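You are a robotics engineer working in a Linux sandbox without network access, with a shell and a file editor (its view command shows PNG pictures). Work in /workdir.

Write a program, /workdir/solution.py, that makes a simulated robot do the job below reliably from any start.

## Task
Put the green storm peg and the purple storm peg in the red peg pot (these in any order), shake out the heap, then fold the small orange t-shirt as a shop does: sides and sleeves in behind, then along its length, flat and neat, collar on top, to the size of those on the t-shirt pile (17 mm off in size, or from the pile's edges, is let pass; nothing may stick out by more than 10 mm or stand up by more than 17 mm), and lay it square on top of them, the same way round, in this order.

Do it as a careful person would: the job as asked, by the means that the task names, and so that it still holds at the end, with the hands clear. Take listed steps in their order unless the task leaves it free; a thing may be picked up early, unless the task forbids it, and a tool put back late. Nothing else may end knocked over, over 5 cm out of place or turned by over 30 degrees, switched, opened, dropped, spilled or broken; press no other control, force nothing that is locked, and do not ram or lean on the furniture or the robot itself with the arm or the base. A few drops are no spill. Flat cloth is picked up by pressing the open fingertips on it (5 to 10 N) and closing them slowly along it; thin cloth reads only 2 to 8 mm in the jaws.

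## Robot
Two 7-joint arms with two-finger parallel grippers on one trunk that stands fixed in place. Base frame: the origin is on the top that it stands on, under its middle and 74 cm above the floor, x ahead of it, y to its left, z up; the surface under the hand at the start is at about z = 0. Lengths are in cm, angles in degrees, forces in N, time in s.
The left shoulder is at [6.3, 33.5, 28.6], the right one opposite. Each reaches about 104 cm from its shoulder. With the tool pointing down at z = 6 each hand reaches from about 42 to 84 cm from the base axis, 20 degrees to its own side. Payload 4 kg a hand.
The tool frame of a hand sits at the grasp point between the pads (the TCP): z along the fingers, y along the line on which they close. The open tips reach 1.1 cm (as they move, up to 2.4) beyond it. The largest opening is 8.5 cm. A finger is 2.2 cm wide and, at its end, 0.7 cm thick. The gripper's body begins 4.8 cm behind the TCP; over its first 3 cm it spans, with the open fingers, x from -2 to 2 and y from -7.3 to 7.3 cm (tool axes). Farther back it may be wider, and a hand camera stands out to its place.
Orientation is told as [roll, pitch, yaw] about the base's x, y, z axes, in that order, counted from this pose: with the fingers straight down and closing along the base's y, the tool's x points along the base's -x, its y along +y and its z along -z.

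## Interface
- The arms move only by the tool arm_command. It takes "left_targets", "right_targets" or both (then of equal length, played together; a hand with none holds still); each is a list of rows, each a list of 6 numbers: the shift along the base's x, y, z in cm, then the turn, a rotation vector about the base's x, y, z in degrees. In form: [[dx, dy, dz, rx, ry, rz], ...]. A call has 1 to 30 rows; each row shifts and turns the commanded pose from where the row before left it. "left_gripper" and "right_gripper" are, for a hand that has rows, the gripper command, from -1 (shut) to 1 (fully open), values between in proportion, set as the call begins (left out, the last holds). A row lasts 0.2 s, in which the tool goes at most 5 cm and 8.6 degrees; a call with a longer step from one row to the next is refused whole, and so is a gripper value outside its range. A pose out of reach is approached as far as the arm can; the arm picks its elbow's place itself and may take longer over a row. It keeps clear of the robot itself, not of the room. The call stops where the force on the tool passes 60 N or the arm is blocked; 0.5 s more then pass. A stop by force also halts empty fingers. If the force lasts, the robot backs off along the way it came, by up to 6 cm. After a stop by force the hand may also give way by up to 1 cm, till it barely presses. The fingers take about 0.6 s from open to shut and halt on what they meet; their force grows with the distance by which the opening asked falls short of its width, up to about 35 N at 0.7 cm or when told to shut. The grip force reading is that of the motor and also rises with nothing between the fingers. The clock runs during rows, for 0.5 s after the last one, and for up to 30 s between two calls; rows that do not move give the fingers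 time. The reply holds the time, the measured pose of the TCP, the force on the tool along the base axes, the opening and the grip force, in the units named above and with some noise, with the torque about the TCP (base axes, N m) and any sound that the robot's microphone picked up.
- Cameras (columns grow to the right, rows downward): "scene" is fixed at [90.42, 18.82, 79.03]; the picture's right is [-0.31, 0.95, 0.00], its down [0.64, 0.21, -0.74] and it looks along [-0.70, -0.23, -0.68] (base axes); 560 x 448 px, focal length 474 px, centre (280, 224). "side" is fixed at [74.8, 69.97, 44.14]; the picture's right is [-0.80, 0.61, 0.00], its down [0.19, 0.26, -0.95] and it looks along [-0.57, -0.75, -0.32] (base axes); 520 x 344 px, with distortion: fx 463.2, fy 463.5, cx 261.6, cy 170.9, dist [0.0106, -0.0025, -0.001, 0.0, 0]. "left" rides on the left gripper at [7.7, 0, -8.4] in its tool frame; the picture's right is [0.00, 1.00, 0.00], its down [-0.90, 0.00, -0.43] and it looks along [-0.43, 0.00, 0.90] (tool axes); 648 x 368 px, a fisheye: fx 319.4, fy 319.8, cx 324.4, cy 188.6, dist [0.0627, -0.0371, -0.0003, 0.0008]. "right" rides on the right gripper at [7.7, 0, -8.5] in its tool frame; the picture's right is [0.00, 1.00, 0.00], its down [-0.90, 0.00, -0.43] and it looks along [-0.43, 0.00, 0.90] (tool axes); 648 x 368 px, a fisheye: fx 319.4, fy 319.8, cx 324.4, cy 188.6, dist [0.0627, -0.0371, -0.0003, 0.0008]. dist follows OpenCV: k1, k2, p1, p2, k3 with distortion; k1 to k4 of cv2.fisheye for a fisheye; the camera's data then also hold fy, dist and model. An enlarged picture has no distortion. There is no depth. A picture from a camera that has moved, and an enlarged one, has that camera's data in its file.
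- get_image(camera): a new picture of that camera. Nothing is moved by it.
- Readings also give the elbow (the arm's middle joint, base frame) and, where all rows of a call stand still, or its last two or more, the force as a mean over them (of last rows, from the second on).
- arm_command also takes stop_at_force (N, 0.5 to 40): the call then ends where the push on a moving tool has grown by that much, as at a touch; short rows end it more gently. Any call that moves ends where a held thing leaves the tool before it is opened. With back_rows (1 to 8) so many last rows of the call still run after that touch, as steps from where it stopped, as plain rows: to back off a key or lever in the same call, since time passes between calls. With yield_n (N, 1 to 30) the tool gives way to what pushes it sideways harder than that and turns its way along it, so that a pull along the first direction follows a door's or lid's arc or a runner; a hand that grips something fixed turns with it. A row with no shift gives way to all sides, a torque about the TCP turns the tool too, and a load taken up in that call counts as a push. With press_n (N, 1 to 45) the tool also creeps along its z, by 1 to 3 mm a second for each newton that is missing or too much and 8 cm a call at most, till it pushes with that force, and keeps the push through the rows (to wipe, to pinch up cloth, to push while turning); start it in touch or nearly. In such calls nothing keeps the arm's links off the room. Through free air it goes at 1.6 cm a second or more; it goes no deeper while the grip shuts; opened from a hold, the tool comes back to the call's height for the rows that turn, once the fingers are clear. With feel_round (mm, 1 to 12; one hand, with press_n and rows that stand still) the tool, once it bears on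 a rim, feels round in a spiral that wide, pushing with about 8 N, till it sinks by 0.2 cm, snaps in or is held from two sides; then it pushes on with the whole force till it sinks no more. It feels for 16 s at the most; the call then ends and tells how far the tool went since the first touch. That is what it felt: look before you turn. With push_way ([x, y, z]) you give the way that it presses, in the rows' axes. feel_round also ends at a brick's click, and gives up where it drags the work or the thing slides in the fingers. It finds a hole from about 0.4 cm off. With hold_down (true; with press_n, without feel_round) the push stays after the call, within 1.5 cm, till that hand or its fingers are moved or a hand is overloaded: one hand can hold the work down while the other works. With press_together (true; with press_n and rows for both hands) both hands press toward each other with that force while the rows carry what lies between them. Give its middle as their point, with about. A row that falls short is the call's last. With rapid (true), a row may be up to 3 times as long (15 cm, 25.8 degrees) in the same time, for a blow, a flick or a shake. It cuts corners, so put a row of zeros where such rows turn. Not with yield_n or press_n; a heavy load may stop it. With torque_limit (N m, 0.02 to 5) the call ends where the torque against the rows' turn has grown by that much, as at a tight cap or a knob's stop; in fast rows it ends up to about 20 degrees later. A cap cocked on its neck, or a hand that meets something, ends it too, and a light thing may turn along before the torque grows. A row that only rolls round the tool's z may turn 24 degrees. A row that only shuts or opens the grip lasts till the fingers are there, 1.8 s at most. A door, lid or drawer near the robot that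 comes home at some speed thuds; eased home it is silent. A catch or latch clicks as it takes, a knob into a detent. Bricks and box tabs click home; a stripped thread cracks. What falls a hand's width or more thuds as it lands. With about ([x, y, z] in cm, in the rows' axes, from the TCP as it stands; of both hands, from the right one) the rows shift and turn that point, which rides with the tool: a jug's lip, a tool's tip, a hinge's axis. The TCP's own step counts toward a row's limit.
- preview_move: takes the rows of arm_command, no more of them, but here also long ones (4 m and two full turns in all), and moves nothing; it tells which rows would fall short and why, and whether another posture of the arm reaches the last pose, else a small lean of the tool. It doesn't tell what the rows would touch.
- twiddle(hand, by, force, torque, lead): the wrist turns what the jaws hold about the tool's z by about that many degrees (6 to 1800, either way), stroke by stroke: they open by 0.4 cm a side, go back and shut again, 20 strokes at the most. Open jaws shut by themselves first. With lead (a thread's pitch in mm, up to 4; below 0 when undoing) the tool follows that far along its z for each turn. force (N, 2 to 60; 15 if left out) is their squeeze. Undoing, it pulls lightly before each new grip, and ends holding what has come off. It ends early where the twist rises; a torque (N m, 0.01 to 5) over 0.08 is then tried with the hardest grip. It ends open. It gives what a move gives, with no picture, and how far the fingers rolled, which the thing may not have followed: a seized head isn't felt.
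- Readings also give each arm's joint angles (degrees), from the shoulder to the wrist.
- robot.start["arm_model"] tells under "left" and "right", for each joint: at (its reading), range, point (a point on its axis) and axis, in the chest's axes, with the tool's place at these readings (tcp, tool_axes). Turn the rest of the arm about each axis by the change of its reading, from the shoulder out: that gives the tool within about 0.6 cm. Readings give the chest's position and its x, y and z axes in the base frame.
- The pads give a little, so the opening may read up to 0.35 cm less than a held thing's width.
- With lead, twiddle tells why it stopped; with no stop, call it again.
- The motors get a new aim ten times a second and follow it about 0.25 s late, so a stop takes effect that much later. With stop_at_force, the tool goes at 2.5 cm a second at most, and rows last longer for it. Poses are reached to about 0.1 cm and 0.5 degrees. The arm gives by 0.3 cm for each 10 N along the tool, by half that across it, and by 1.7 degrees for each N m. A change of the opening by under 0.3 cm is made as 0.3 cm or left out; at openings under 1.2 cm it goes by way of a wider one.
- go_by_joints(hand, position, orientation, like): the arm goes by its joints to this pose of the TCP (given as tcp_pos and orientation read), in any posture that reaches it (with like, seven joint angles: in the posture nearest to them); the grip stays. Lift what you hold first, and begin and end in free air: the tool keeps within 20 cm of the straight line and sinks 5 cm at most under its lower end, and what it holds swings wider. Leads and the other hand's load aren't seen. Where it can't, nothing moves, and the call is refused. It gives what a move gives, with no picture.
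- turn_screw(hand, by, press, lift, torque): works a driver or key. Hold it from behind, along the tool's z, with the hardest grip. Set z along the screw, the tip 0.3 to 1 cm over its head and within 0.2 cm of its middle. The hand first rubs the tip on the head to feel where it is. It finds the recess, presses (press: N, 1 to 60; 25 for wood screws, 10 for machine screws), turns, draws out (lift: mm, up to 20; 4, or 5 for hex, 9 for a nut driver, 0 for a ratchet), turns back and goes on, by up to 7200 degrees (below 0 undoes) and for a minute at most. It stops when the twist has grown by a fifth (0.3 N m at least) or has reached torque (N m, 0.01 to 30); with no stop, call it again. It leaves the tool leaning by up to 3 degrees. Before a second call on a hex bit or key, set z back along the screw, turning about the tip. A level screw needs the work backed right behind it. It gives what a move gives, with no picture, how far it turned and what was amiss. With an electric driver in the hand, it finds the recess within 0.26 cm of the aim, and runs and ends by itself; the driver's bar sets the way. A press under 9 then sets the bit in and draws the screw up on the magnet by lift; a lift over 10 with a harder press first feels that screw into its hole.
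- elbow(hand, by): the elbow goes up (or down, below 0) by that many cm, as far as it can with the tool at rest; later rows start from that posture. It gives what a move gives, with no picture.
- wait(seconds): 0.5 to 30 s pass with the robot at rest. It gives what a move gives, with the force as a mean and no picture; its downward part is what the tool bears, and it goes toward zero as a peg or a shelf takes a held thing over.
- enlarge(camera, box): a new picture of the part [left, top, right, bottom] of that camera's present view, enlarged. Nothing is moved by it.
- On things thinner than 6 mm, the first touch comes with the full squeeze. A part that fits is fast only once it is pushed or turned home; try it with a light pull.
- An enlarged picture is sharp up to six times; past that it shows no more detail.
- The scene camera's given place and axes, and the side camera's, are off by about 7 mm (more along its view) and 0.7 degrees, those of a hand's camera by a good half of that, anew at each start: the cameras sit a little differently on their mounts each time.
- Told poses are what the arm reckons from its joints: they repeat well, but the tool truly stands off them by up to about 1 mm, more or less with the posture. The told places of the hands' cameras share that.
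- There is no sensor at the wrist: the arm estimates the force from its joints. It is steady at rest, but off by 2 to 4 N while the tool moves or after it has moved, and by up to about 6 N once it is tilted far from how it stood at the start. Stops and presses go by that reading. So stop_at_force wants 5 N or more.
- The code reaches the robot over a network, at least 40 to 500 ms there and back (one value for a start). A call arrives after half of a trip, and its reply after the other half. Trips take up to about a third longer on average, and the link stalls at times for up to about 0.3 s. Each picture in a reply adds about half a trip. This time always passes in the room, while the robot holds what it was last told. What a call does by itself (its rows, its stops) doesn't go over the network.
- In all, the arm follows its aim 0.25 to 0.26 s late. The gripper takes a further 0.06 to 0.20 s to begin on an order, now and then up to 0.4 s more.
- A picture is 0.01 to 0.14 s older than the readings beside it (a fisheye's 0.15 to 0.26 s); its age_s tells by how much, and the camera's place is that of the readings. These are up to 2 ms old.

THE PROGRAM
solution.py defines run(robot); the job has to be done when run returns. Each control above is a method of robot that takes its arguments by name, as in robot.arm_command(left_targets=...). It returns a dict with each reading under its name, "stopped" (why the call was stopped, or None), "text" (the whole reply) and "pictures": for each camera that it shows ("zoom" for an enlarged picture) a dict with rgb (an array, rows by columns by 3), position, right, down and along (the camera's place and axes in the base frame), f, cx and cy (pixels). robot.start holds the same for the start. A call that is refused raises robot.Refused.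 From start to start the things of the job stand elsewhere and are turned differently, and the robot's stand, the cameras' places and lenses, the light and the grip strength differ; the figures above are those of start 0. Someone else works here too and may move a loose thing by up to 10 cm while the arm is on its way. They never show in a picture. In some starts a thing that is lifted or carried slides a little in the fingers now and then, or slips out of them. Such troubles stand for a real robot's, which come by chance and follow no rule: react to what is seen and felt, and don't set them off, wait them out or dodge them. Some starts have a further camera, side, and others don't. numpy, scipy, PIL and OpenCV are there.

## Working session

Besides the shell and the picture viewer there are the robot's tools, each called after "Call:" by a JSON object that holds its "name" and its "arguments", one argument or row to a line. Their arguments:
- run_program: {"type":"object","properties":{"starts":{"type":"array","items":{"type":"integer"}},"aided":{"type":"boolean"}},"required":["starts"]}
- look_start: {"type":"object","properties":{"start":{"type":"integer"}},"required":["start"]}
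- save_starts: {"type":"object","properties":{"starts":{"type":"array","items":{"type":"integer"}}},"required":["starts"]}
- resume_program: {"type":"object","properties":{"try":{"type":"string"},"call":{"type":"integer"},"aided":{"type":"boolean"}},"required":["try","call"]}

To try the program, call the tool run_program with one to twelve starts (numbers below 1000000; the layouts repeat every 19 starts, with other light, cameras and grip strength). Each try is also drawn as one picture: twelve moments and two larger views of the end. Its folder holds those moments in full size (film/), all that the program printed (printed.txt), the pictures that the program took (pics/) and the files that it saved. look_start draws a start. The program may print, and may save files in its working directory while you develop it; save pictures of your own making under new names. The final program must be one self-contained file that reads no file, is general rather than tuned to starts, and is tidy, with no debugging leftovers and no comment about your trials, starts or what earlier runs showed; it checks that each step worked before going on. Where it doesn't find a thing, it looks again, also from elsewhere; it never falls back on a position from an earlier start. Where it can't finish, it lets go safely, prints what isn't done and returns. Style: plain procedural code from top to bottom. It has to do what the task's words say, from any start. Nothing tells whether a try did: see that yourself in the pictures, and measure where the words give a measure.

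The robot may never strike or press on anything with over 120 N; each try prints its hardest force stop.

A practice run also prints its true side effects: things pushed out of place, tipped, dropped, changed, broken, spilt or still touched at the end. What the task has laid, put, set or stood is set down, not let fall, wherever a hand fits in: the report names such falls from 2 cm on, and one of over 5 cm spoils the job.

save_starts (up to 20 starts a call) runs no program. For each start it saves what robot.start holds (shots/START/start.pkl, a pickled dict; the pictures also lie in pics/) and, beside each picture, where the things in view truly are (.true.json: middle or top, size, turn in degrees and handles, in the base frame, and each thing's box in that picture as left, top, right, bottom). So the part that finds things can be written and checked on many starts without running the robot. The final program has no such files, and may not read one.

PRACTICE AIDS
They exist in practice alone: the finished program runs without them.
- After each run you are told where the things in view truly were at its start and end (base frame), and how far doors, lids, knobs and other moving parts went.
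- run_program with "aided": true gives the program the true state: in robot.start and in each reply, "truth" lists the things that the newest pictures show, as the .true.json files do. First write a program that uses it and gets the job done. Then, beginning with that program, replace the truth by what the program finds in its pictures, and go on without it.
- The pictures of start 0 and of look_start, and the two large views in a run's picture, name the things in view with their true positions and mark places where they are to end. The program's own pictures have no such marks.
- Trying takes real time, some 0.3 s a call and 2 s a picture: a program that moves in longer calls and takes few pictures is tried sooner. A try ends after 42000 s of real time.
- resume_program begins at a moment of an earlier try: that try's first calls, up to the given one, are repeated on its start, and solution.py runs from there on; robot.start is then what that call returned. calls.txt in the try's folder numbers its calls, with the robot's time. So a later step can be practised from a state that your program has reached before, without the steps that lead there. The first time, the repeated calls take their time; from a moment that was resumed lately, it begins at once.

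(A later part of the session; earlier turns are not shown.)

View /workdir/v/a.png

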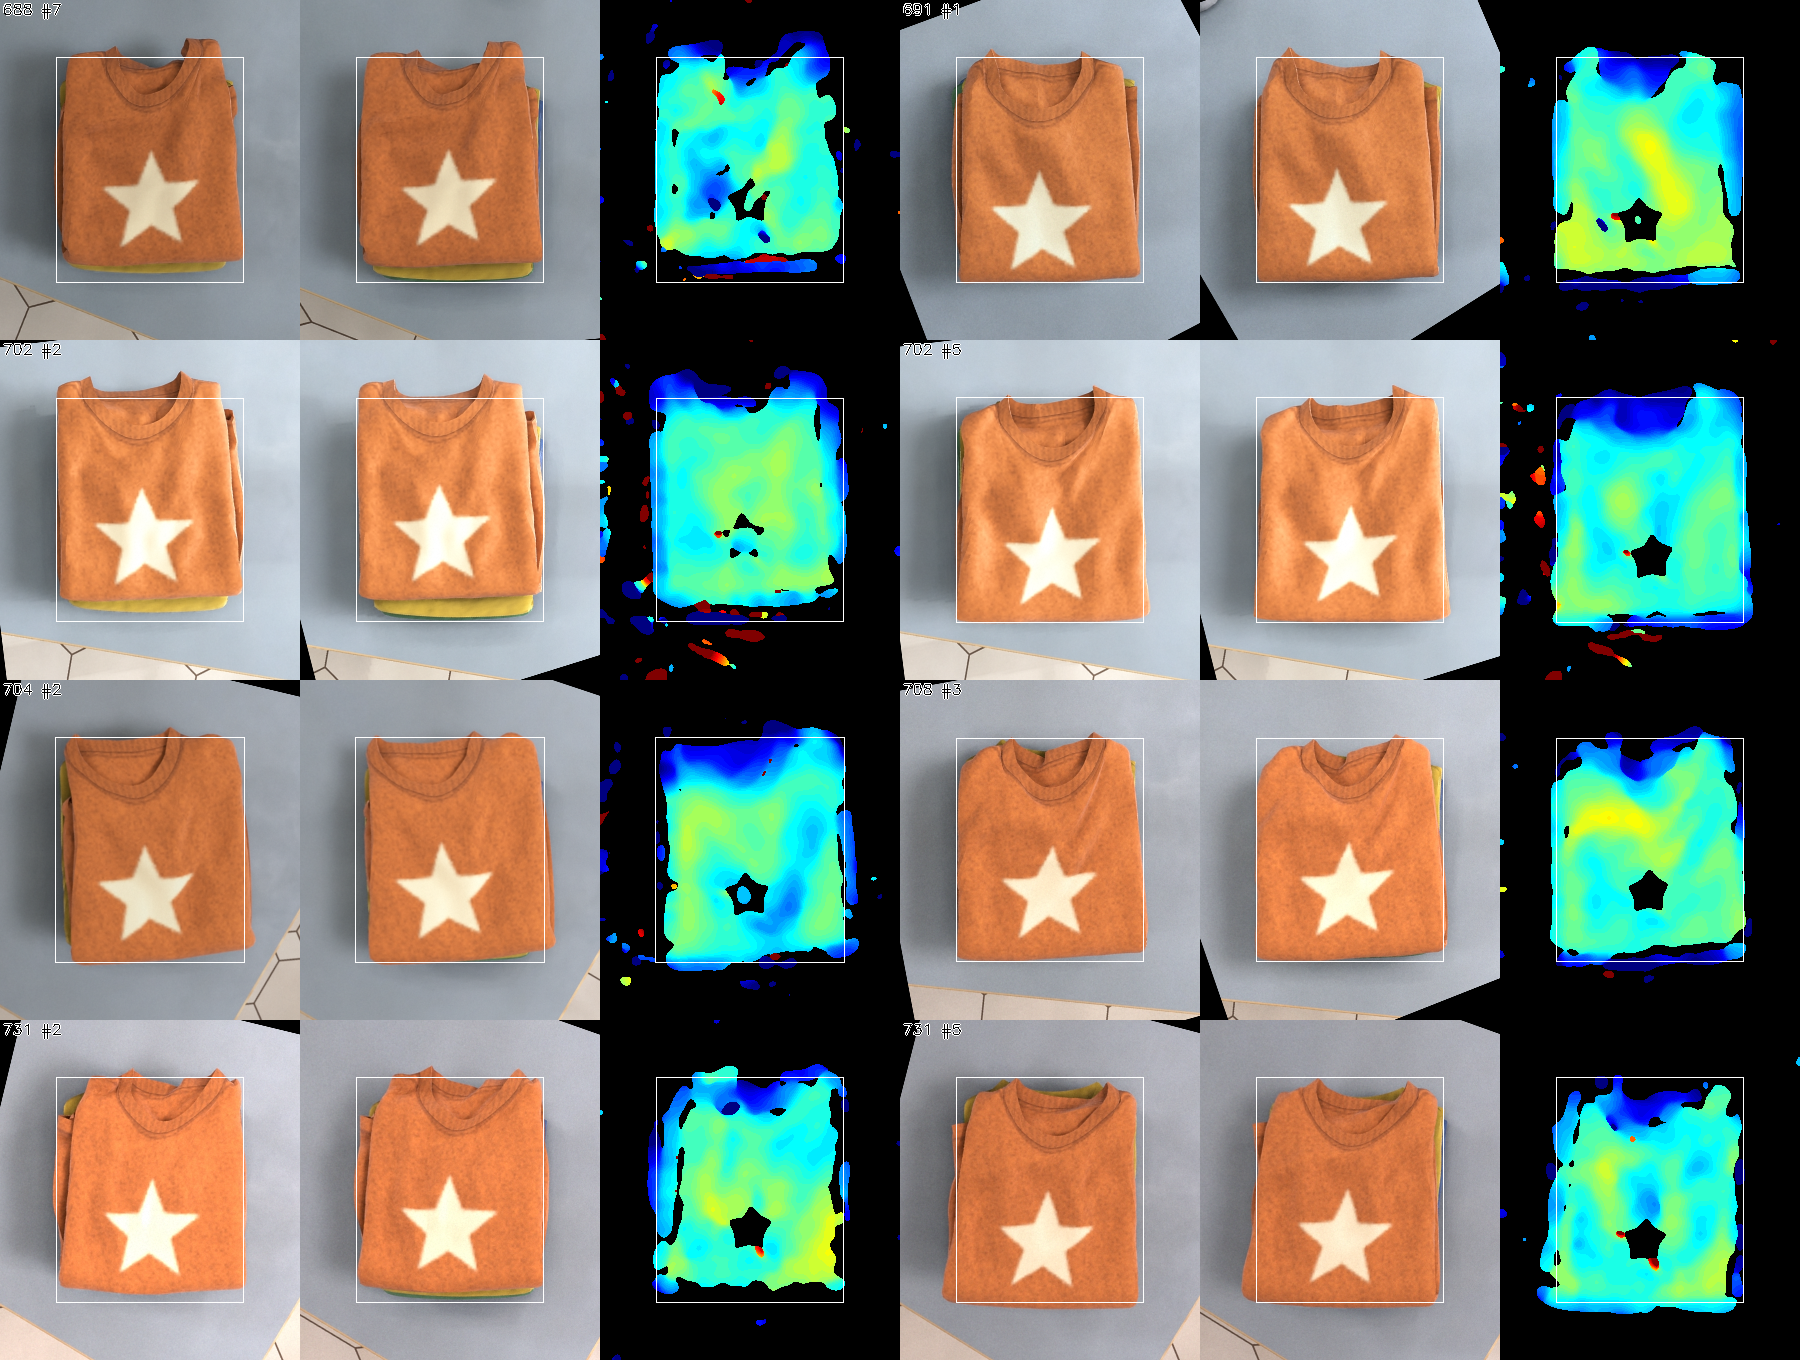

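View /workdir/v/b.png

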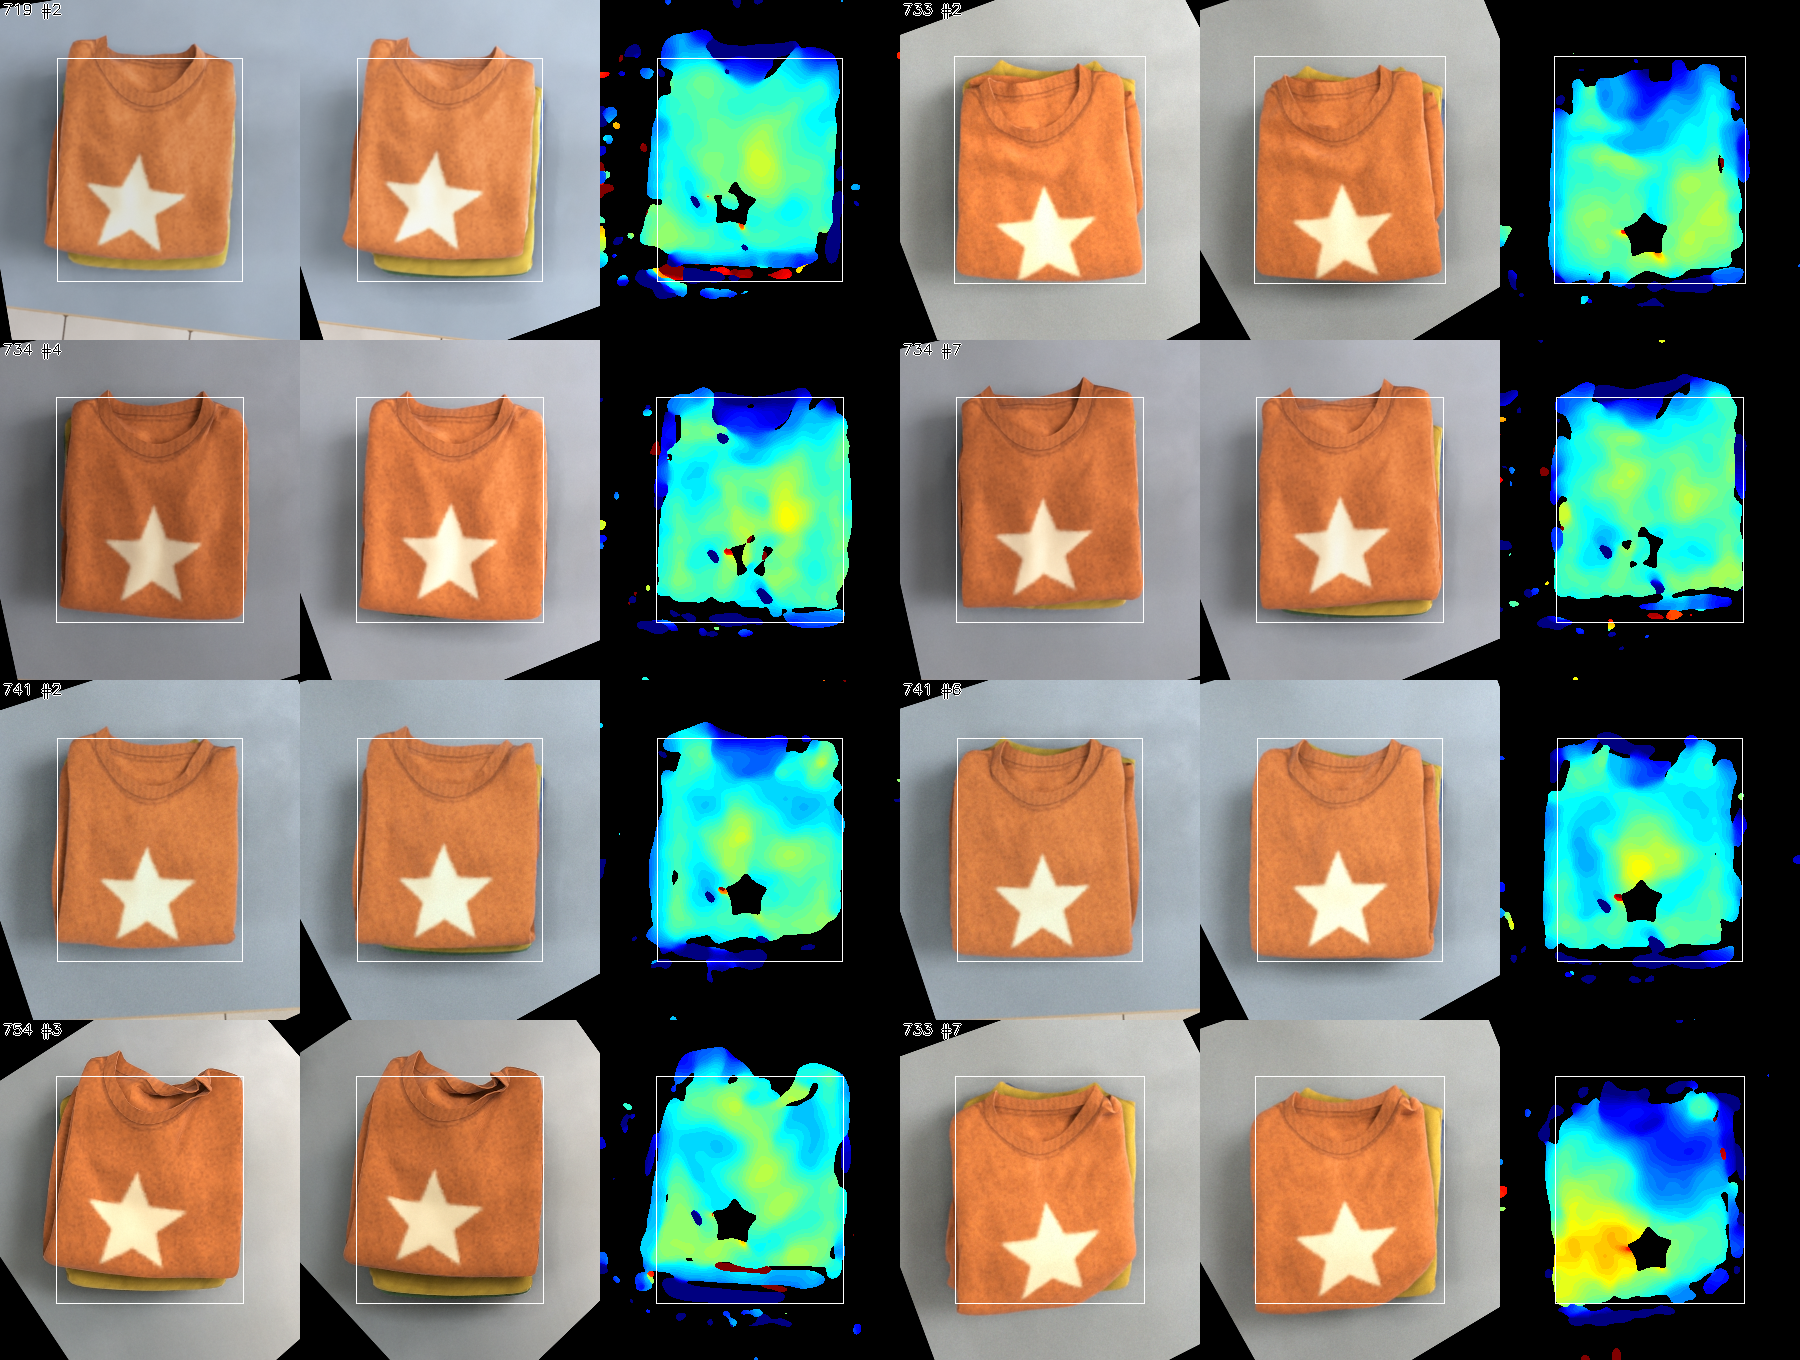

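```bash
cd /workdir; for d in runs/021_start*; do echo $d $(grep -E " t [0-9.]+ real" $d/log.txt | tail -1 | awk '{print $4,$6}') $(grep -B3 -E "^RESULT" $d/log.txt | grep -oE " t [0-9.]+ real [0-9]+" | tr '\n' ' '); done; grep -n -B14 -A12 "Trying again: the cloth" runs/021_start719/log.txt | sed 's/ q\[[^]]*\]//g' | cut -c1-290
```

```text
runs/021_start688 1149.4 9832 t 434.5 real 3571 t 1149.4 real 9832
runs/021_start691 842.4 6877 t 415.8 real 2925 t 842.4 real 6877
runs/021_start702 754.4 6507 t 409.1 real 3043 t 754.4 real 6507
runs/021_start704 898.9 8006 t 898.9 real 8006
runs/021_start708 699.1 6201 t 699.1 real 6201
runs/021_start719 1199.0 9811 t 401.9 real 3120 t 1199.0 real 9811
runs/021_start731 981.2 8039 t 427.6 real 3049 t 981.2 real 8039
runs/021_start733 840.5 7401 t 434.6 real 3373 t 840.5 real 7401
runs/021_start734 962.3 7633 t 512.9 real 3623 t 962.3 real 7633
runs/021_start741 1170.0 9450 t 438.5 real 3300 t 1170.0 real 9450
runs/021_start751 1384.6 11127 t 521.8 real 4240 t 1384.6 real 11127
runs/021_start754 980.5 8300 t 447.2 real 3483 t 980.5 real 8300
227-206 spread/find_room/take_stock/picture left pot [25.9, -26.9] 0 own [[26.6, 48.8, 7.4], [26.1, 52.2, 7.6], [34.3, 48.6, 6.8], [33.5, 50.4, 7.5]] neck [23.1, 49.3, 6.0] open 0.3 top 9.4 
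228-207 spread/find_room/take_stock/picture right pot [25.9, -26.9] 0 own [[26.6, 48.8, 7.4], [26.1, 52.2, 7.6], [34.3, 48.6, 6.8], [33.5, 50.4, 7.5]] neck [23.1, 49.3, 6.0] open 0.3 top 9.4 
229-208 shelve_shirt/spread/find_room/picture right pot [25.9, -26.9] 0 own [[26.6, 48.8, 7.4], [26.1, 52.2, 7.6], [34.3, 48.6, 6.8], [33.5, 50.4, 7.5]] neck [23.1, 49.3, 6.0] open 0.3 top 9.4 
230-209 look/look/glance/move t 409.8 real 3129   L[46,48.9,42,180.2,-0,0.1] w8.52 F[0,0,-1] R[27,10.8,48.1,180.1,13.8,0.1] w8.52 F[-1,0,0]
231-210 take_hold/look/look/picture right pot [25.9, -26.9] 0 pile [34.3, 51.0, 5.2] 95.0 own [[26.6, 48.8, 7.4], [26.1, 52.2, 7.6], [34.3, 48.6, 6.8], [33.5, 50.4, 7.5]] neck [23.1, 49.3, 6.0] open 0.3 top 9.4 
232-211 spread/take_hold/look/snap scene pot [25.9, -26.9] 0 pile [34.3, 51.0, 5.2] 95.0 own [[26.6, 48.8, 7.4], [26.1, 52.2, 7.6], [34.3, 48.6, 6.8], [33.5, 50.4, 7.5]] neck [23.1, 49.3, 6.0] open 0.3 top 9.4 
233-212 spread/take_hold/glance/move t 413.1 real 3132   R[45.9,-31.2,36,179.7,0.2,-0.1] w8.52 F[-1,0,0]
234-213 pinch/come_down/glance/move t 415.1 real 3134   L[25.8,55.7,22,229.1,-0.2,0.1] w3.0 F[0,-2,0]
235-214 take_hold/pinch/come_down/move t 417.0 real 3140   L[25.8,55.9,9,229.1,-0.2,0.1] w3.0 F[-1,-1,0]
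236-215 spread/take_hold/pinch/come_down t 418.5 real 3163   L[25.8,55.9,8.1,229.1,-0.1,0.1] w3.0 F[-1,-1,0]
237-216 spread/take_hold/pinch/come_down t 420.0 real 3189   L[25.8,55.9,7.3,229.1,-0.1,0.1] w3.0 F[0,-1,3]
238-217 spread/take_hold/pinch/come_down t 421.5 real 3216   L[25.8,55.9,7.2,229,0,0.0] w3.0 F[0,-1,5]
239-218 spread/take_hold/pinch/grip t 427.4 real 3337   L[25.9,55.9,7.1,228.9,-0.1,-0.2] w0.21 F[0,-1,8]
240-219 spread/take_hold/carry/move t 431.2 real 3387 stopped in row 15 (left hand): the held thing left the tool; the commanded pose is now the measured one  L[35.7,47.7,44.7,179.9,0.2,0.1] w0.09 F[0,-1,0]
241:Trying again: the cloth was lost or held up on the way
242-220 shelve_shirt/spread/put_back/move t 432.3 real 3402   R[46,-31.2,36,179.8,0.2,-0.1] w8.52 F[0,0,-1]
243-221 shelve_shirt/spread/put_back/move t 436.9 real 3416   L[30.9,19.9,5,179.9,0.2,-0.0] w0.09 F[0,0,-1]
244-222 spread/put_back/release/snap scene pot [25.9, -26.9] 0 pile [34.2, 51.1, 5.2] 95.0 own [[27.1, 48.2, 7.0], [25.0, 52.9, 7.4], [28.8, 52.3, 9.2], [27.5, 51.5, 7.4]] neck [36.3, 52.5, 10.1] open 0.2 top 13.9 
245-223 put_back/release/release/move t 440.2 real 3419   L[30.9,19.8,17,179.8,0.3,-0.1] w3.48 F[1,-2,-1]
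246-224 find_room/take_stock/glance/move t 442.2 real 3420   L[32,22,48,180,13.9,-0.0] w8.52 F[0,-1,0] R[31.9,-15,48,180.2,13.7,0.1] w8.52 F[-1,-2,0]
247-225 spread/find_room/take_stock/picture left pot [25.9, -26.9] 0 own [[27.1, 48.2, 7.0], [25.0, 52.9, 7.4], [28.8, 52.3, 9.2], [27.5, 51.5, 7.4]] neck [36.3, 52.5, 10.1] open 0.2 top 13.9 
248-226 spread/find_room/take_stock/picture right pot [25.9, -26.9] 0 own [[27.1, 48.2, 7.0], [25.0, 52.9, 7.4], [28.8, 52.3, 9.2], [27.5, 51.5, 7.4]] neck [36.3, 52.5, 10.1] open 0.2 top 13.9 
249-227 shelve_shirt/spread/find_room/picture right pot [25.9, -26.9] 0 own [[27.1, 48.2, 7.0], [25.0, 52.9, 7.4], [28.8, 52.3, 9.2], [27.5, 51.5, 7.4]] neck [36.3, 52.5, 10.1] open 0.2 top 13.9 
250-228 look/look/glance/move t 446.4 real 3426   L[46,48.7,42.1,180.1,-0,0.2] w8.52 F[0,-1,0] R[26.9,10.7,47.9,180,14.1,0.1] w8.52 F[0,-1,-1]
251-229 take_hold/look/look/picture right pot [25.9, -26.9] 0 pile [34.2, 51.1, 5.2] 95.0 own [[27.1, 48.2, 7.0], [25.0, 52.9, 7.4], [28.8, 52.3, 9.2], [27.5, 51.5, 7.4]] neck [36.3, 52.5, 10.1] open 0.2 top 13.9 
252-230 spread/take_hold/look/snap scene pot [25.9, -26.9] 0 pile [34.2, 51.1, 5.2] 95.0 own [[27.1, 48.2, 7.0], [25.0, 52.9, 7.4], [28.8, 52.3, 9.2], [27.5, 51.5, 7.4]] neck [36.3, 52.5, 10.1] open 0.2 top 13.9 
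253-231 spread/take_hold/glance/move t 449.6 real 3429   R[46,-31.2,36,180,-0.2,-0.2] w8.52 F[0,1,-1]
```

```bash
cd /workdir; grep -n -B6 -A16 "Trying again: the cloth" runs/021_start708/log.txt | sed 's/ q\[[^]]*\]//g' | cut -c1-250; for d in runs/021_start*; do echo == $d; grep -B4 -E "^neck" $d/log.txt | grep -E "^neck|spread/look/snap" | sed -E 's/.* own /   own /' | cut -c1-150 | paste - - | head -0; awk '/^span/{s=$2} /look\/snap/{o=$0; sub(/.* own /,"",o)} /^neck/{ if (s!="") print s, $0, o; s=""} /Trying/{print "   ",$0}' $d/log.txt | cut -c1-200; done
```

```text
72-70 shelve_shirt/spread/shake_out/picture left pot [27.7, -24.3] 0 pile [39.8, 42.4, 5.2] 94.0 own [[43.2, -13.8, 0.5], [49.9, 6.2, 0.2], [41.7, 9.0, 0.3], [40.0, -28.0, 19.5]] neck [36.3, -14.2, 0.2] open 0.3 top 23.2 
73-71 pinch/come_down/glance/move t 108.9 real 346   L[43.2,8.6,13.6,187.6,-0.1,0.1] w4.03 F[0,0,0]
74-72 take_tip/pinch/come_down/move t 110.5 real 367   L[43.3,8.6,0.7,187.5,0.1,0.0] w4.03 F[1,0,0]
75-73 shake_out/take_tip/pinch/come_down t 111.9 real 389   L[43.4,8.5,0.4,187.5,0.3,-0.5] w4.07 F[-1,-1,7]
76-74 shake_out/take_tip/pinch/grip t 113.3 real 416   L[43.5,8.4,0.6,187.4,0.3,-0.4] w0.08 F[2,-2,7]
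77-75 spread/shake_out/carry/move t 116.3 real 458   L[40.9,19.2,33.6,180.1,-0.1,-24.8] w0.04 F[2,-1,-1] R[41.1,-8.1,23.9,340.4,0.1,25.1] w0.21 F[0,-3,0]
78:Trying again: the cloth was lost or held up on the way
79-76 shelve_shirt/spread/put_back/move t 119.3 real 495   L[45.9,49.1,36,180.2,0,0.0] w8.53 F[1,0,-1]
80-77 shelve_shirt/spread/put_back/move t 123.8 real 555   R[36.1,-2,5,340.3,0,0.1] w0.21 F[0,0,2]
81-78 spread/put_back/release/snap scene pot [27.7, -24.3] 0 pile [39.8, 42.4, 5.2] 94.0 own [[32.7, -6.8, 0.1], [42.4, 0.0, 0.2], [37.7, -0.7, 0.1], [35.1, -5.5, 5.8]] neck [31.9, -2.0, 0.5] open 0.2 top 7.5 
82-79 put_back/release/release/move t 127.5 real 612   R[36.1,-1.9,17,340.3,0,0.1] w3.53 F[0,0,0]
83-80 find_room/take_stock/glance/move t 130.7 real 615   L[31.9,21.9,47.9,180,13.7,-0.1] w8.53 F[0,0,-2] R[32,-15,48,179.9,14.2,0.3] w8.53 F[0,0,1]
84-81 spread/find_room/take_stock/picture left pot [27.7, -24.3] 0 own [[32.9, -6.8, 0.2], [42.4, 0.0, 0.2], [37.7, -0.7, 0.1], [35.5, -5.8, 3.2]] neck [31.9, -1.7, 0.5] open 0.2 top 8.7 
85-82 spread/find_room/take_stock/picture right pot [27.7, -24.3] 0 own [[32.9, -6.8, 0.2], [42.4, 0.0, 0.2], [37.7, -0.7, 0.1], [35.5, -5.8, 3.2]] neck [31.9, -1.7, 0.5] open 0.2 top 8.7 
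86-83 shelve_shirt/spread/find_room/picture right pot [27.7, -24.3] 0 own [[32.9, -6.8, 0.2], [42.4, 0.0, 0.2], [37.7, -0.7, 0.1], [35.5, -5.8, 3.2]] neck [31.9, -1.7, 0.5] open 0.2 top 8.7 
87-84 look/look/glance/move t 133.9 real 620   L[46,45.1,42,179.8,0.2,-0.0] w8.53 F[-1,0,0] R[32.1,7.1,48,179.9,14,-0.4] w8.53 F[0,0,-1]
88-85 take_hold/look/look/picture right pot [27.7, -24.3] 0 pile [39.8, 42.4, 5.2] 94.0 own [[32.9, -6.8, 0.2], [42.4, 0.0, 0.2], [37.7, -0.7, 0.1], [35.5, -5.8, 3.2]] neck [31.9, -1.7, 0.5] open 0.2 top 8.7 
89-86 spread/take_hold/look/snap scene pot [27.7, -24.3] 0 pile [39.8, 42.4, 5.2] 94.0 own [[32.9, -6.8, 0.2], [42.4, 0.0, 0.2], [37.7, -0.7, 0.1], [35.5, -5.8, 3.2]] neck [31.9, -1.7, 0.5] open 0.2 top 8.7 
90-87 spread/take_hold/glance/move t 136.9 real 623   R[46,-35,36,180.1,-0.3,0.3] w8.53 F[0,0,0]
91-88 pinch/come_down/glance/move t 139.4 real 625   L[37.8,5.1,13.7,155.8,0.1,0.2] w3.99 F[0,0,0]
92-89 take_tip/pinch/come_down/move t 141.0 real 648   L[37.9,5,1.2,155.2,0.1,-0.7] w4.12 F[-1,1,10]
93-90 take_hold/take_tip/pinch/come_down t 142.4 real 681   L[37.9,4.9,1.2,155.2,0.1,-0.6] w4.07 F[0,0,7]
94-91 take_hold/take_tip/pinch/grip t 143.8 real 716   L[38,5,1.3,155.1,0.1,-0.4] w0.4 F[1,1,7]
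== runs/021_start688
52.8 neck (42.8-8.2j) -43.9 6.1 [[42.0, 5.8, 1.4], [19.1, 24.6, 1.0], [49.9, 17.0, 0.5], [19.0, -17.7, 1.0]] neck [42.8, -8.1, 0.2] open 0.6 top 3.7 
50.4 neck (36.9+13.5j) 45.3 17.4 [[18.5, -16.5, 2.3], [43.7, -2.5, 1.5], [20.8, 23.5, 2.9], [45.6, -0.1, 1.0]] neck [27.9, 18.8, 0.2] open 0.4 top 4.0 
    Trying again: the shirt's neck does not show
51.4 neck (38.5+14.6j) 48.1 4.7 [[19.3, -17.4, 0.9], [43.0, -1.7, 1.4], [18.1, 23.2, 2.8], [48.4, -10.0, 1.0]] neck [38.6, 14.5, 0.2] open 0.5 top 4.2 
    Trying again: the shirt's neck does not show
53.6 neck (43+16j) 46.6 5.5 [[19.8, -18.3, 1.5], [42.1, -0.7, 0.2], [19.2, 24.5, 1.8], [52.3, -7.9, 0.6]] neck [42.8, 16.2, 0.2] open 0.6 top 3.3 
== runs/021_start691
51.0 neck (39.8+2.4j) -34.4 14.2 [[34.6, 15.7, 1.6], [20.3, 38.7, 1.1], [46.1, 26.5, 0.5], [18.3, -11.6, 0.9]] neck [39.5, 2.2, 0.6] open 0.6 top 2.6 
52.6 neck (39.7+26j) 39.7 5.7 [[19.4, -12.2, 0.9], [37.3, 9.7, 0.1], [18.2, 38.5, 1.0], [48.5, 1.6, 0.6]] neck [39.6, 25.9, 0.2] open 0.7 top 2.1 
== runs/021_start702
53.7 neck (45.8-7.5j) -45.9 4.5 [[46.6, 8.2, 2.3], [25.0, 25.7, 1.2], [54.6, 17.3, 0.7], [23.8, -16.4, 2.5]] neck [45.7, -7.5, 0.2] open 0.5 top 3.9 
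53.0 neck (44.7+16.5j) 46.5 5.0 [[24.8, -19.1, 0.5], [46.8, -0.4, 0.6], [24.5, 24.4, 3.6], [54.7, -7.8, 0.9]] neck [44.5, 16.5, 0.2] open 0.5 top 3.6 
== runs/021_start704
49.8 neck (21.1+6.4j) -176.9 21.0 [[52.5, -6.2, 0.2], [52.2, 26.0, 0.9], [24.4, 33.9, 1.9], [25.9, -14.6, 1.1]] neck [31.6, 10.2, 0.7] open 0.7 top 2.2 
    Trying again: the shirt's neck does not show
50.9 neck (40.3-4.4j) -41.3 5.8 [[43.5, 11.8, 2.2], [24.5, 34.0, 1.3], [49.9, 19.4, 0.4], [26.5, -15.6, 2.8]] neck [40.5, -4.4, 0.2] open 0.6 top 3.5 
49.8 neck (47.1+6.1j) -16.9 14.7 [[41.2, 10.7, 0.7], [24.6, 34.5, 0.2], [49.8, 22.1, 0.3], [22.7, -16.3, 0.6]] neck [43.9, -2.3, 0.2] open 0.6 top 1.9 
== runs/021_start708
    Trying again: the cloth was lost or held up on the way
52.5 neck (46.5-3j) -39.5 4.2 [[24.9, 32.5, 1.4], [46.0, 12.5, 0.1], [24.0, -14.7, 0.9], [53.7, 21.8, 0.8]] neck [46.5, -3.1, 0.2] open 0.6 top 3.0 
    Trying again: the shirt lies on its back
50.9 neck (45.1+17.8j) 37.4 13.3 [[24.3, -14.9, 0.2], [46.3, 5.3, 1.6], [24.9, 30.8, 0.6], [51.1, 2.8, 0.8]] neck [37.2, 25.2, 0.2] open 0.5 top 4.4 
== runs/021_start719
50.7 neck (41.4-0.8j) -29.4 11.4 [[32.8, 12.1, 1.1], [15.1, 33.1, 1.4], [44.8, 24.8, 0.7], [20.6, -16.5, 0.1]] neck [41.4, -1.0, 0.4] open 0.7 top 2.7 
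    Trying again: the cloth was lost or held up on the way
    Trying again: no tip of the shirt lies free
49.1 neck (38.7+22.6j) 26.8 6.4 [[35.1, 12.2, 0.2], [16.3, -12.1, 1.1], [40.7, -3.4, 0.9], [19.4, 38.8, 0.6]] neck [38.9, 22.2, 0.2] open 0.6 top 2.4 
    Trying again: the shirt lies on its back
53.7 neck (36.1+0.3j) -41.3 8.9 [[35.8, 16.3, 1.5], [19.9, 39.4, 1.2], [34.5, 19.7, 0.2], [19.5, -10.9, 1.5]] neck [36.2, 0.3, 0.2] open 0.6 top 2.4 
== runs/021_start731
53.1 neck (37.6-2j) -40.4 6.4 [[36.0, 14.4, 2.0], [18.4, 35.5, 0.7], [47.1, 22.3, 0.4], [19.5, -14.8, 2.3]] neck [37.8, -1.9, 0.2] open 0.6 top 3.3 
51.3 neck (32+1.8j) -19.9 20.1 [[19.0, -14.5, 1.0], [33.1, 4.6, 0.2], [17.7, 36.0, 1.3], [34.6, 9.3, 0.8]] neck [20.8, 27.6, 2.0] open 0.4 top 3.4 
    Trying again: the shirt's neck does not show
53.9 neck (37.4+21.8j) 36.3 5.1 [[20.6, -16.0, 0.5], [39.5, 6.8, 0.1], [18.2, 35.2, 0.9], [45.1, -2.7, 0.8]] neck [37.3, 22.0, 0.2] open 0.6 top 2.4 
== runs/021_start733
52.8 neck (44.1-3.3j) -44.2 4.4 [[44.7, 12.7, 1.5], [23.6, 32.9, 0.2], [53.1, 21.3, 0.7], [24.5, -14.3, 2.1]] neck [43.9, -3.3, 0.2] open 0.6 top 3.3 
49.6 neck (40.7+24.7j) 49.8 6.0 [[25.3, -15.1, 0.9], [41.7, 3.0, 0.2], [25.0, 30.5, 1.4], [53.6, 2.2, 0.8]] neck [40.7, 24.7, 0.2] open 0.6 top 3.5 
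== runs/021_start734
52.2 neck (43.8-7.1j) -32.0 7.4 [[40.3, 5.9, 1.5], [24.0, 28.2, 0.6], [48.6, 18.6, 0.6], [22.8, -22.8, 0.4]] neck [43.8, -7.1, 0.2] open 0.6 top 3.2 
53.1 neck (41+17j) 37.4 9.4 [[26.6, -21.7, 0.2], [40.0, 0.4, 1.3], [24.5, 30.8, 1.8], [48.8, -8.2, 0.3]] neck [41.0, 17.0, 0.3] open 0.6 top 2.3 
== runs/021_start741
50.2 neck (45.8+4.5j) -22.5 14.2 [[41.9, 12.6, 0.8], [24.0, 34.3, 1.1], [49.8, 20.1, 0.3], [24.7, -15.2, 1.2]] neck [41.3, -3.9, 0.6] open 0.6 top 2.6 
47.1 neck (21.3-4.2j) -176.7 22.8 [[26.3, -15.5, 1.2], [43.8, 0.4, 0.2], [33.9, 29.0, 0.2], [35.4, 5.4, 0.1]] neck [27.5, 26.1, 0.2] open 0.5 top 3.9 
    Trying again: the shirt's neck does not show
48.6 neck (32.5-7.8j) -46.9 21.0 [[23.6, -15.9, 0.9], [44.1, 4.4, 0.2], [24.7, 33.1, 0.8], [35.8, 6.7, 0.1]] neck [26.5, 27.8, 0.2] open 0.5 top 3.7 
    Trying again: the shirt's neck does not show
51.4 neck (43.3+20.4j) 42.8 4.9 [[24.8, -19.6, 2.4], [38.5, 3.1, 0.1], [19.9, 30.5, 0.7], [53.4, -3.9, 0.8]] neck [43.4, 20.3, 0.2] open 0.7 top 2.7 
== runs/021_start751
52.5 neck (39.3+0.1j) -19.7 14.4 [[36.2, 6.6, 1.5], [20.2, 31.0, 0.2], [42.7, 16.0, 0.4], [18.1, -20.3, 1.0]] neck [35.8, -8.3, 0.3] open 0.6 top 2.7 
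47.3 neck (14.5-2.8j) 179.0 19.0 [[19.7, -13.8, 0.4], [39.5, -2.4, 0.2], [26.9, 29.2, 0.4], [31.5, 6.8, 0.7]] neck [19.8, 24.8, 0.2] open 0.5 top 3.9 
    Trying again: the shirt's neck does not show
50.1 neck (34.6+11.1j) 28.7 14.0 [[21.6, -21.0, 0.2], [34.6, -1.4, 0.6], [16.9, 28.7, 0.1], [39.7, -4.6, 0.9]] neck [28.2, 18.8, 0.2] open 0.5 top 3.5 
49.7 neck (33.8+22.8j) 39.8 5.9 [[19.9, -18.9, 0.3], [31.4, 0.6, 0.1], [17.3, 31.4, 0.3], [43.3, -2.1, 0.9]] neck [34.0, 22.6, 0.2] open 0.6 top 3.0 
== runs/021_start754
52.8 neck (37.6-0.5j) -39.5 5.8 [[36.6, 14.8, 1.5], [19.3, 36.6, 1.2], [46.2, 23.7, 0.7], [20.1, -12.6, 2.9]] neck [37.4, -0.8, 0.2] open 0.6 top 3.6 
49.9 neck (38.1+21.8j) 33.7 13.9 [[20.4, -13.3, 1.7], [38.0, 8.4, 1.2], [20.9, 37.5, 0.7], [44.2, 6.0, 0.5]] neck [31.5, 28.7, 0.3] open 0.6 top 3.8 
    Trying again: the shirt's neck does not show
52.4 neck (40.8-1j) -40.7 7.0 [[34.5, 16.9, 0.1], [19.4, 37.3, 0.6], [50.2, 23.5, 0.7], [18.7, -12.5, 1.3]] neck [40.8, -1.0, 0.2] open 0.7 top 2.0 
```

```bash
cd /workdir/dev; cat mk.sh f5.py; cat p3_pegs.py
```

```text
#!/bin/bash
cd /workdir/dev; cat "$@" > ../solution.py; python3 -m py_compile ../solution.py; date
"""dry run of the last steps on a synthetic scene"""
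from fake import *
sys.path.insert(0,'/workdir'); import solution as S
from solution import *
if os.path.exists('log.txt'): os.remove('log.txt')
os.system('rm -f rel_*.npz')
S.snap=lambda *a:0
rng=np.random.default_rng(0); TEX=cv2.GaussianBlur(rng.normal(size=(1500,1500)).astype(np.float32),(0,0),1.2)
scene=[]
def rect(c,h,x0,x1,w): return lambda p:(((p-c)/h).real>x0)&(((p-c)/h).real<x1)&(abs(((p-c)/h).imag)<w)
O,Y,W=(200,100,50),(190,170,40),(240,235,200)
def render(cam,w,h):
    u,v=np.meshgrid(np.arange(w),np.arange(h)); R=rays(dict(cam,fy=cam.get('fy',cam['f'])),np.c_[u.ravel(),v.ravel()].astype(float)) if 'dist' in cam else np.c_[(u.ravel()-cam['cx'])/cam['f'],(v.ravel()-cam['cy'])/cam['f'],np.ones(u.size)]@np.array([cam['right'],cam['down'],cam['along']])
    im=np.zeros((u.size,3))
    for z,f,c in [(0,lambda p:p==p,(130,140,150))]+sorted(scene,key=lambda s:s[0]):
        t=(z-cam['position'][2])/np.minimum(R[:,2],-1e-3); p=cam['position'][0]+t*R[:,0]+1j*(cam['position'][1]+t*R[:,1]); m=f(p)
        im[m]=np.array(c)*(1+0.2*TEX[(p[m].real*10).astype(int)%1500,(p[m].imag*10).astype(int)%1500])[:,None]
    return dict(cam,rgb=np.clip(im,0,255).astype(np.uint8).reshape(h,w,3))
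def cam_of(hand):
    p,R=fk(hand,r.q[hand]); a=np.array([-.43,0,.9]); a/=np.linalg.norm(a)
    return dict(position=p+R@[7.7,0,-8.4],right=R@[0,1,0],down=R@np.cross(a,[0,1,0]),along=R@a,f=319.4,fy=319.8,cx=324,cy=188,dist=[.06,-.037,0,0])
def zoom(camera,box):
    c=cam_of(camera); a=rays(c,np.array([[324.,118.]]))[0]; d=np.cross(a,c['right'])
    return {'pictures':{'zoom':render(dict(position=c['position'],right=c['right'],down=d,along=a,f=850,cx=320,cy=320),640,640)}}
for pile,ang in ((28.4+48.6j,-177),(35.6+48.9j,160),(30.6+52.9j,-148)):
    r=Fake(6,lambda c:render(cam_of(c),648,368)); r.enlarge=zoom
    R=Logged(r); S.note(r.start); h=turn(ang); S.table.update(edge=55,mid=5,left=36,right=-20,pot=25-27j,pile=(pile,h,22.5,18.7))
    S.swing_to(R,"left", pose(40 + 35j, 38, 150)); S.swing_to(R,"right", pose(40 - 25j, 38, 210)); S.take_stock=lambda *a:0
    scene[:]=[(6,rect(pile,h,-11.3,11.3,9.4),Y),(.7,rect(54,1,-43.5,0,9.2),O)]
    L=S.fold_hem(R,0)
    scene[1:]=[(.5,rect(42,1,-12.2,12.2,9.4),O),(2.2,rect(42,1,-12.2,6,9.4),O)]
    S.lay_on_pile(R,0,L)
    scene[1:]=[(8.2,rect(pile+.5,h,-11.2,11,9.4),O),(8.3,rect(pile,h,-11,-4,3),W),(9.9,rect(pile+5j*h,h,0,3,2),O)]
    S.print(S.press_flat(R)); S.print(S.take_hold(R,"right",1))
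# ---------------------------------------------------------------- looking round

def glance(robot, goals, width=OPEN):
    """Bring empty hands to rest at these poses, and unwind an arm whose joints have wandered."""
    goals = {h: within_reach(h, p) for h, p in goals.items()}
    move(robot, {h: [p, p, p] for h, p in goals.items()}, {h: width for h in goals}, step=8, twist=15, rapid=True)
    for hand, goal in goals.items():
        if not arrived({hand: goal}) or np.abs(readings[hand + "_joint angles"][:5:2]).max() > 100:
            swing_to(robot, hand, goal)


def survey(robot):
    swing_to(robot, "left", pose(40 + 35j, 38, 150))
    swing_to(robot, "right", pose(40 - 25j, 38, 210))
    views = []
    for left, right in ((pose(35 + 45j, 30, 110, 10j), pose(32 - 22j, 30, 260, -10j)),
                        (pose(45 + 35j, 33, 220, 10), pose(45 - 5j, 33, 130)),
                        (pose(40 + 12j, 30, 90, -5j), pose(42 - 30j, 36, 170, -12)),
                        (pose(32 + 22j, 48, 180, 14), pose(32 - 15j, 48, 180, 14))):
        glance(robot, {"left": left, "right": right})
        views += [(h, picture(robot, h)) for h in HANDS]
    calibrate(views)
    table["edge"] = max(find_table_edge(remounted(cam, mounts[h])) for h, cam in views[-2:])


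def take_stock(robot, needed, pegs=()):
    """Find things on the table with both hands' cameras; what both see in the same place is not on the floor."""
    things = {"pile": (find_pile, YELLOW, PILE_TOP), "pot": (find_pot, RED, POT_RIM)}
    things.update({name: (partial(find_peg, name), colour, 1.5) for name, colour in PEGS.items()})
    wanted, seen = [*needed, *pegs], set()
    for name in pegs:
        table.pop(name, None)
    for shift in (0, 6 - 14j, 4 + 14j, -4 - 6j):
        glance(robot, {"left": pose(32 + 22j + shift, 48, 180, 14), "right": pose(32 - 15j + shift, 48, 180, 14)})
        cams = [picture(robot, h) for h in HANDS]
        for name in wanted:
            finder, colour, z = things[name]
            both = np.logical_and(*[grown(coloured(from_above(cam, z), colour), 1.5) for cam in cams]) & around(0, np.inf)
            if name in PEGS and "pile" in table:
                both &= ~around(table["pile"][0], 20)
            for cam in sorted(cams, key=lambda cam: -abs(GRID[both] - spot(cam["position"])).sum()):
                found = finder(cam, grown(both, 3))
                if found is not None:
                    table[name] = found
                    seen.add(name)
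        if len(seen) == len(wanted):
            return
    for name in needed:
        if name not in seen:
            raise Setback(f"the {name} was not found")


def around(point, radius=16):
    return (abs(GRID - point) < radius) & (GRID.real < table["edge"] + 2)


def let_go(robot):
    """Set down what the hands hold, where they are, and lift them clear."""
    for hand in HANDS:
        if (holds_peg(hand) or 0.05 < readings[hand + "_grip_width"] < 0.8) and around(spot(pose_of(hand)), 1).any():
            move(robot, {hand: [raised(pose_of(hand), 0.8 - pose_of(hand)[2])]}, step=1, stop_at_force=8)
    grip(robot, HANDS, 2.5)
    move(robot, {h: [raised(pose_of(h), max(0, 16 - pose_of(h)[2]))] for h in HANDS}, step=3)


# ---------------------------------------------------------------- pegs

def holds_peg(hand):
    return 1.2 < readings[hand + "_grip_width"] < 2.3


def over_pot(hand, z):
    """The pose that reaches the pot's floor, raised to this height."""
    return raised(within_reach(hand, pose(table["pot"], 0, easy_yaw(hand, table["pot"]))), z)


def peg_in_pot(robot, hand, name):
    pot = table["pot"]
    glance(robot, {hand: pose(pot, 22, easy_yaw(hand, pot), 6 * unit(SHOULDER[hand] - pot))})
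    cam = picture(robot, hand)
    pot = find_pot(cam, around(pot)) or pot
    return area(coloured(from_above(cam, 3), PEGS[name]) & around(pot, POT_RADIUS - 0.5)) > 2


def way_to_room(cam, name, peg, along):
    """Which way the peg has to go for the jaws to fit round it; 0 if they do."""
    other = next(colour for key, colour in PEGS.items() if key != name)
    near = (GRID[coloured(from_above(cam, 1.5), other)] - peg) / along
    near = near[(abs(near.real) < 1.4) & (abs(near.imag) < 2.6)]
    if len(near) > 0.3 * PX ** 2:
        return -1j * along * np.sign(near.imag.mean())
    return unit(peg - table["pot"]) * (abs(peg + np.array([4.5j, -4.5j]) * along - table["pot"]).min() < POT_RADIUS)


def slide_peg(robot, hand, peg, way):
    yaw = yaws_for(hand, [peg], [1j * way])[0]
    move(robot, {hand: [pose(peg, 12, yaw), pose(peg, 2.6, yaw)]}, {hand: 0}, step=[4, 2])
    grip(robot, [hand], 0, 2, press_n=6)
    move(robot, {hand: [pose(peg + 2.5 * way, pose_of(hand)[2], yaw)]}, step=0.5, press_n=6)
    move(robot, {hand: [raised(pose_of(hand), 10)]}, step=3)


def take_peg(robot, hand, name):
    peg, along, _ = table[name]
    yaw = yaws_for(hand, [peg], [1j * along])[0]
    for height in (20, 14, 14, 14, 14, 14):
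        # The hand leans as it will have to in the pot, so that the peg comes down level.
        lean = spot(over_pot(hand, 0)[4:]) * turn(yaw - over_pot(hand, 0)[3])
        move(robot, {hand: [pose(peg, height, yaw, lean)] * 3}, {hand: 3.4})
        cam = picture(robot, hand)
        found = find_peg(name, cam, around(peg))
        if found is None:
            break
        before, (peg, along, _) = peg, found
        yaw += wrap(2 * (np.angle(along, deg=True) - yaw)) / 2
        if height > 14 or abs(peg - before) > 1.5:
            continue
        way = way_to_room(cam, name, peg, along)
        if way:
            slide_peg(robot, hand, peg, way)
            continue
        at_peg = pose(peg, 0.7 + 1.1 * np.sin(np.radians(abs(lean))), yaw, lean)
        move(robot, {hand: [raised(at_peg, 5)]})
        move(robot, {hand: [at_peg]}, step=1, stop_at_force=8)
        if pose_of(hand)[2] < 1.9:
            grip(robot, [hand], 1.0)
        if move(robot, {hand: [raised(at_peg, 9)] * 3}, step=3) and holds_peg(hand):
            return
    raise Setback(f"the {name} peg is not in the jaws")


def put_peg(robot, hand):
    """From beside the pot, where it is in plain view, carry the peg over its rim and set it down."""
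    beside = pose_of(hand)
    for _ in range(3):
        pot = find_pot(picture(robot, hand), around(table["pot"]))
        if pot is not None:
            table["pot"] = pot
            if not (holds_peg(hand) and move(robot, {hand: [over_pot(hand, 9), over_pot(hand, 7.5)]}, step=3)):
                raise Setback("a peg was lost on the way")
            move(robot, {hand: [over_pot(hand, 2.1)]}, step=0.5, stop_at_force=7)
            red = coloured(picture(robot, hand)["rgb"], RED)
            sides = [half.mean() for half in np.array_split(red, 2, axis=1)]
            if pose_of(hand)[2] < 4.3 and min(sides) > 0.04:
                grip(robot, [hand], 2.5)
                move(robot, {hand: [over_pot(hand, 10)]}, step=3)
                return
            move(robot, {hand: [over_pot(hand, 9), beside]}, step=3)
        beside = pose(table["pot"] + 15, beside[2] + 6, yaws_for(hand, [table["pot"] + 15], [1])[0])
        move(robot, {hand: [beside] * 3}, step=3)
    raise Setback("the pot was not found with the peg in hand")


def pot_pegs(robot):
    """Returns the pegs that are still out of the pot."""
    left = list(PEGS)
    for _ in range(7):
        try:
            take_stock(robot, ("pile", "pot"), left)
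            away = {name: abs(table[name][0] - table["pot"]) if name in table else 0 for name in left}
            name = max(left, key=away.get)
            hand = "right" if table["pot"].imag < 10 else "left"
            if away[name] > POT_RADIUS - 1:
                glance(robot, {OTHER[hand]: pose(36 + 36j * SIDE[OTHER[hand]], 40, 180)})
                take_peg(robot, hand, name)
                put_peg(robot, hand)
            if peg_in_pot(robot, hand, name):
                left.remove(name)
        except (Setback, robot.Refused) as trouble:
            print("Trying again:", trouble)
            let_go(robot)
        if not left:
            break
    return left
```

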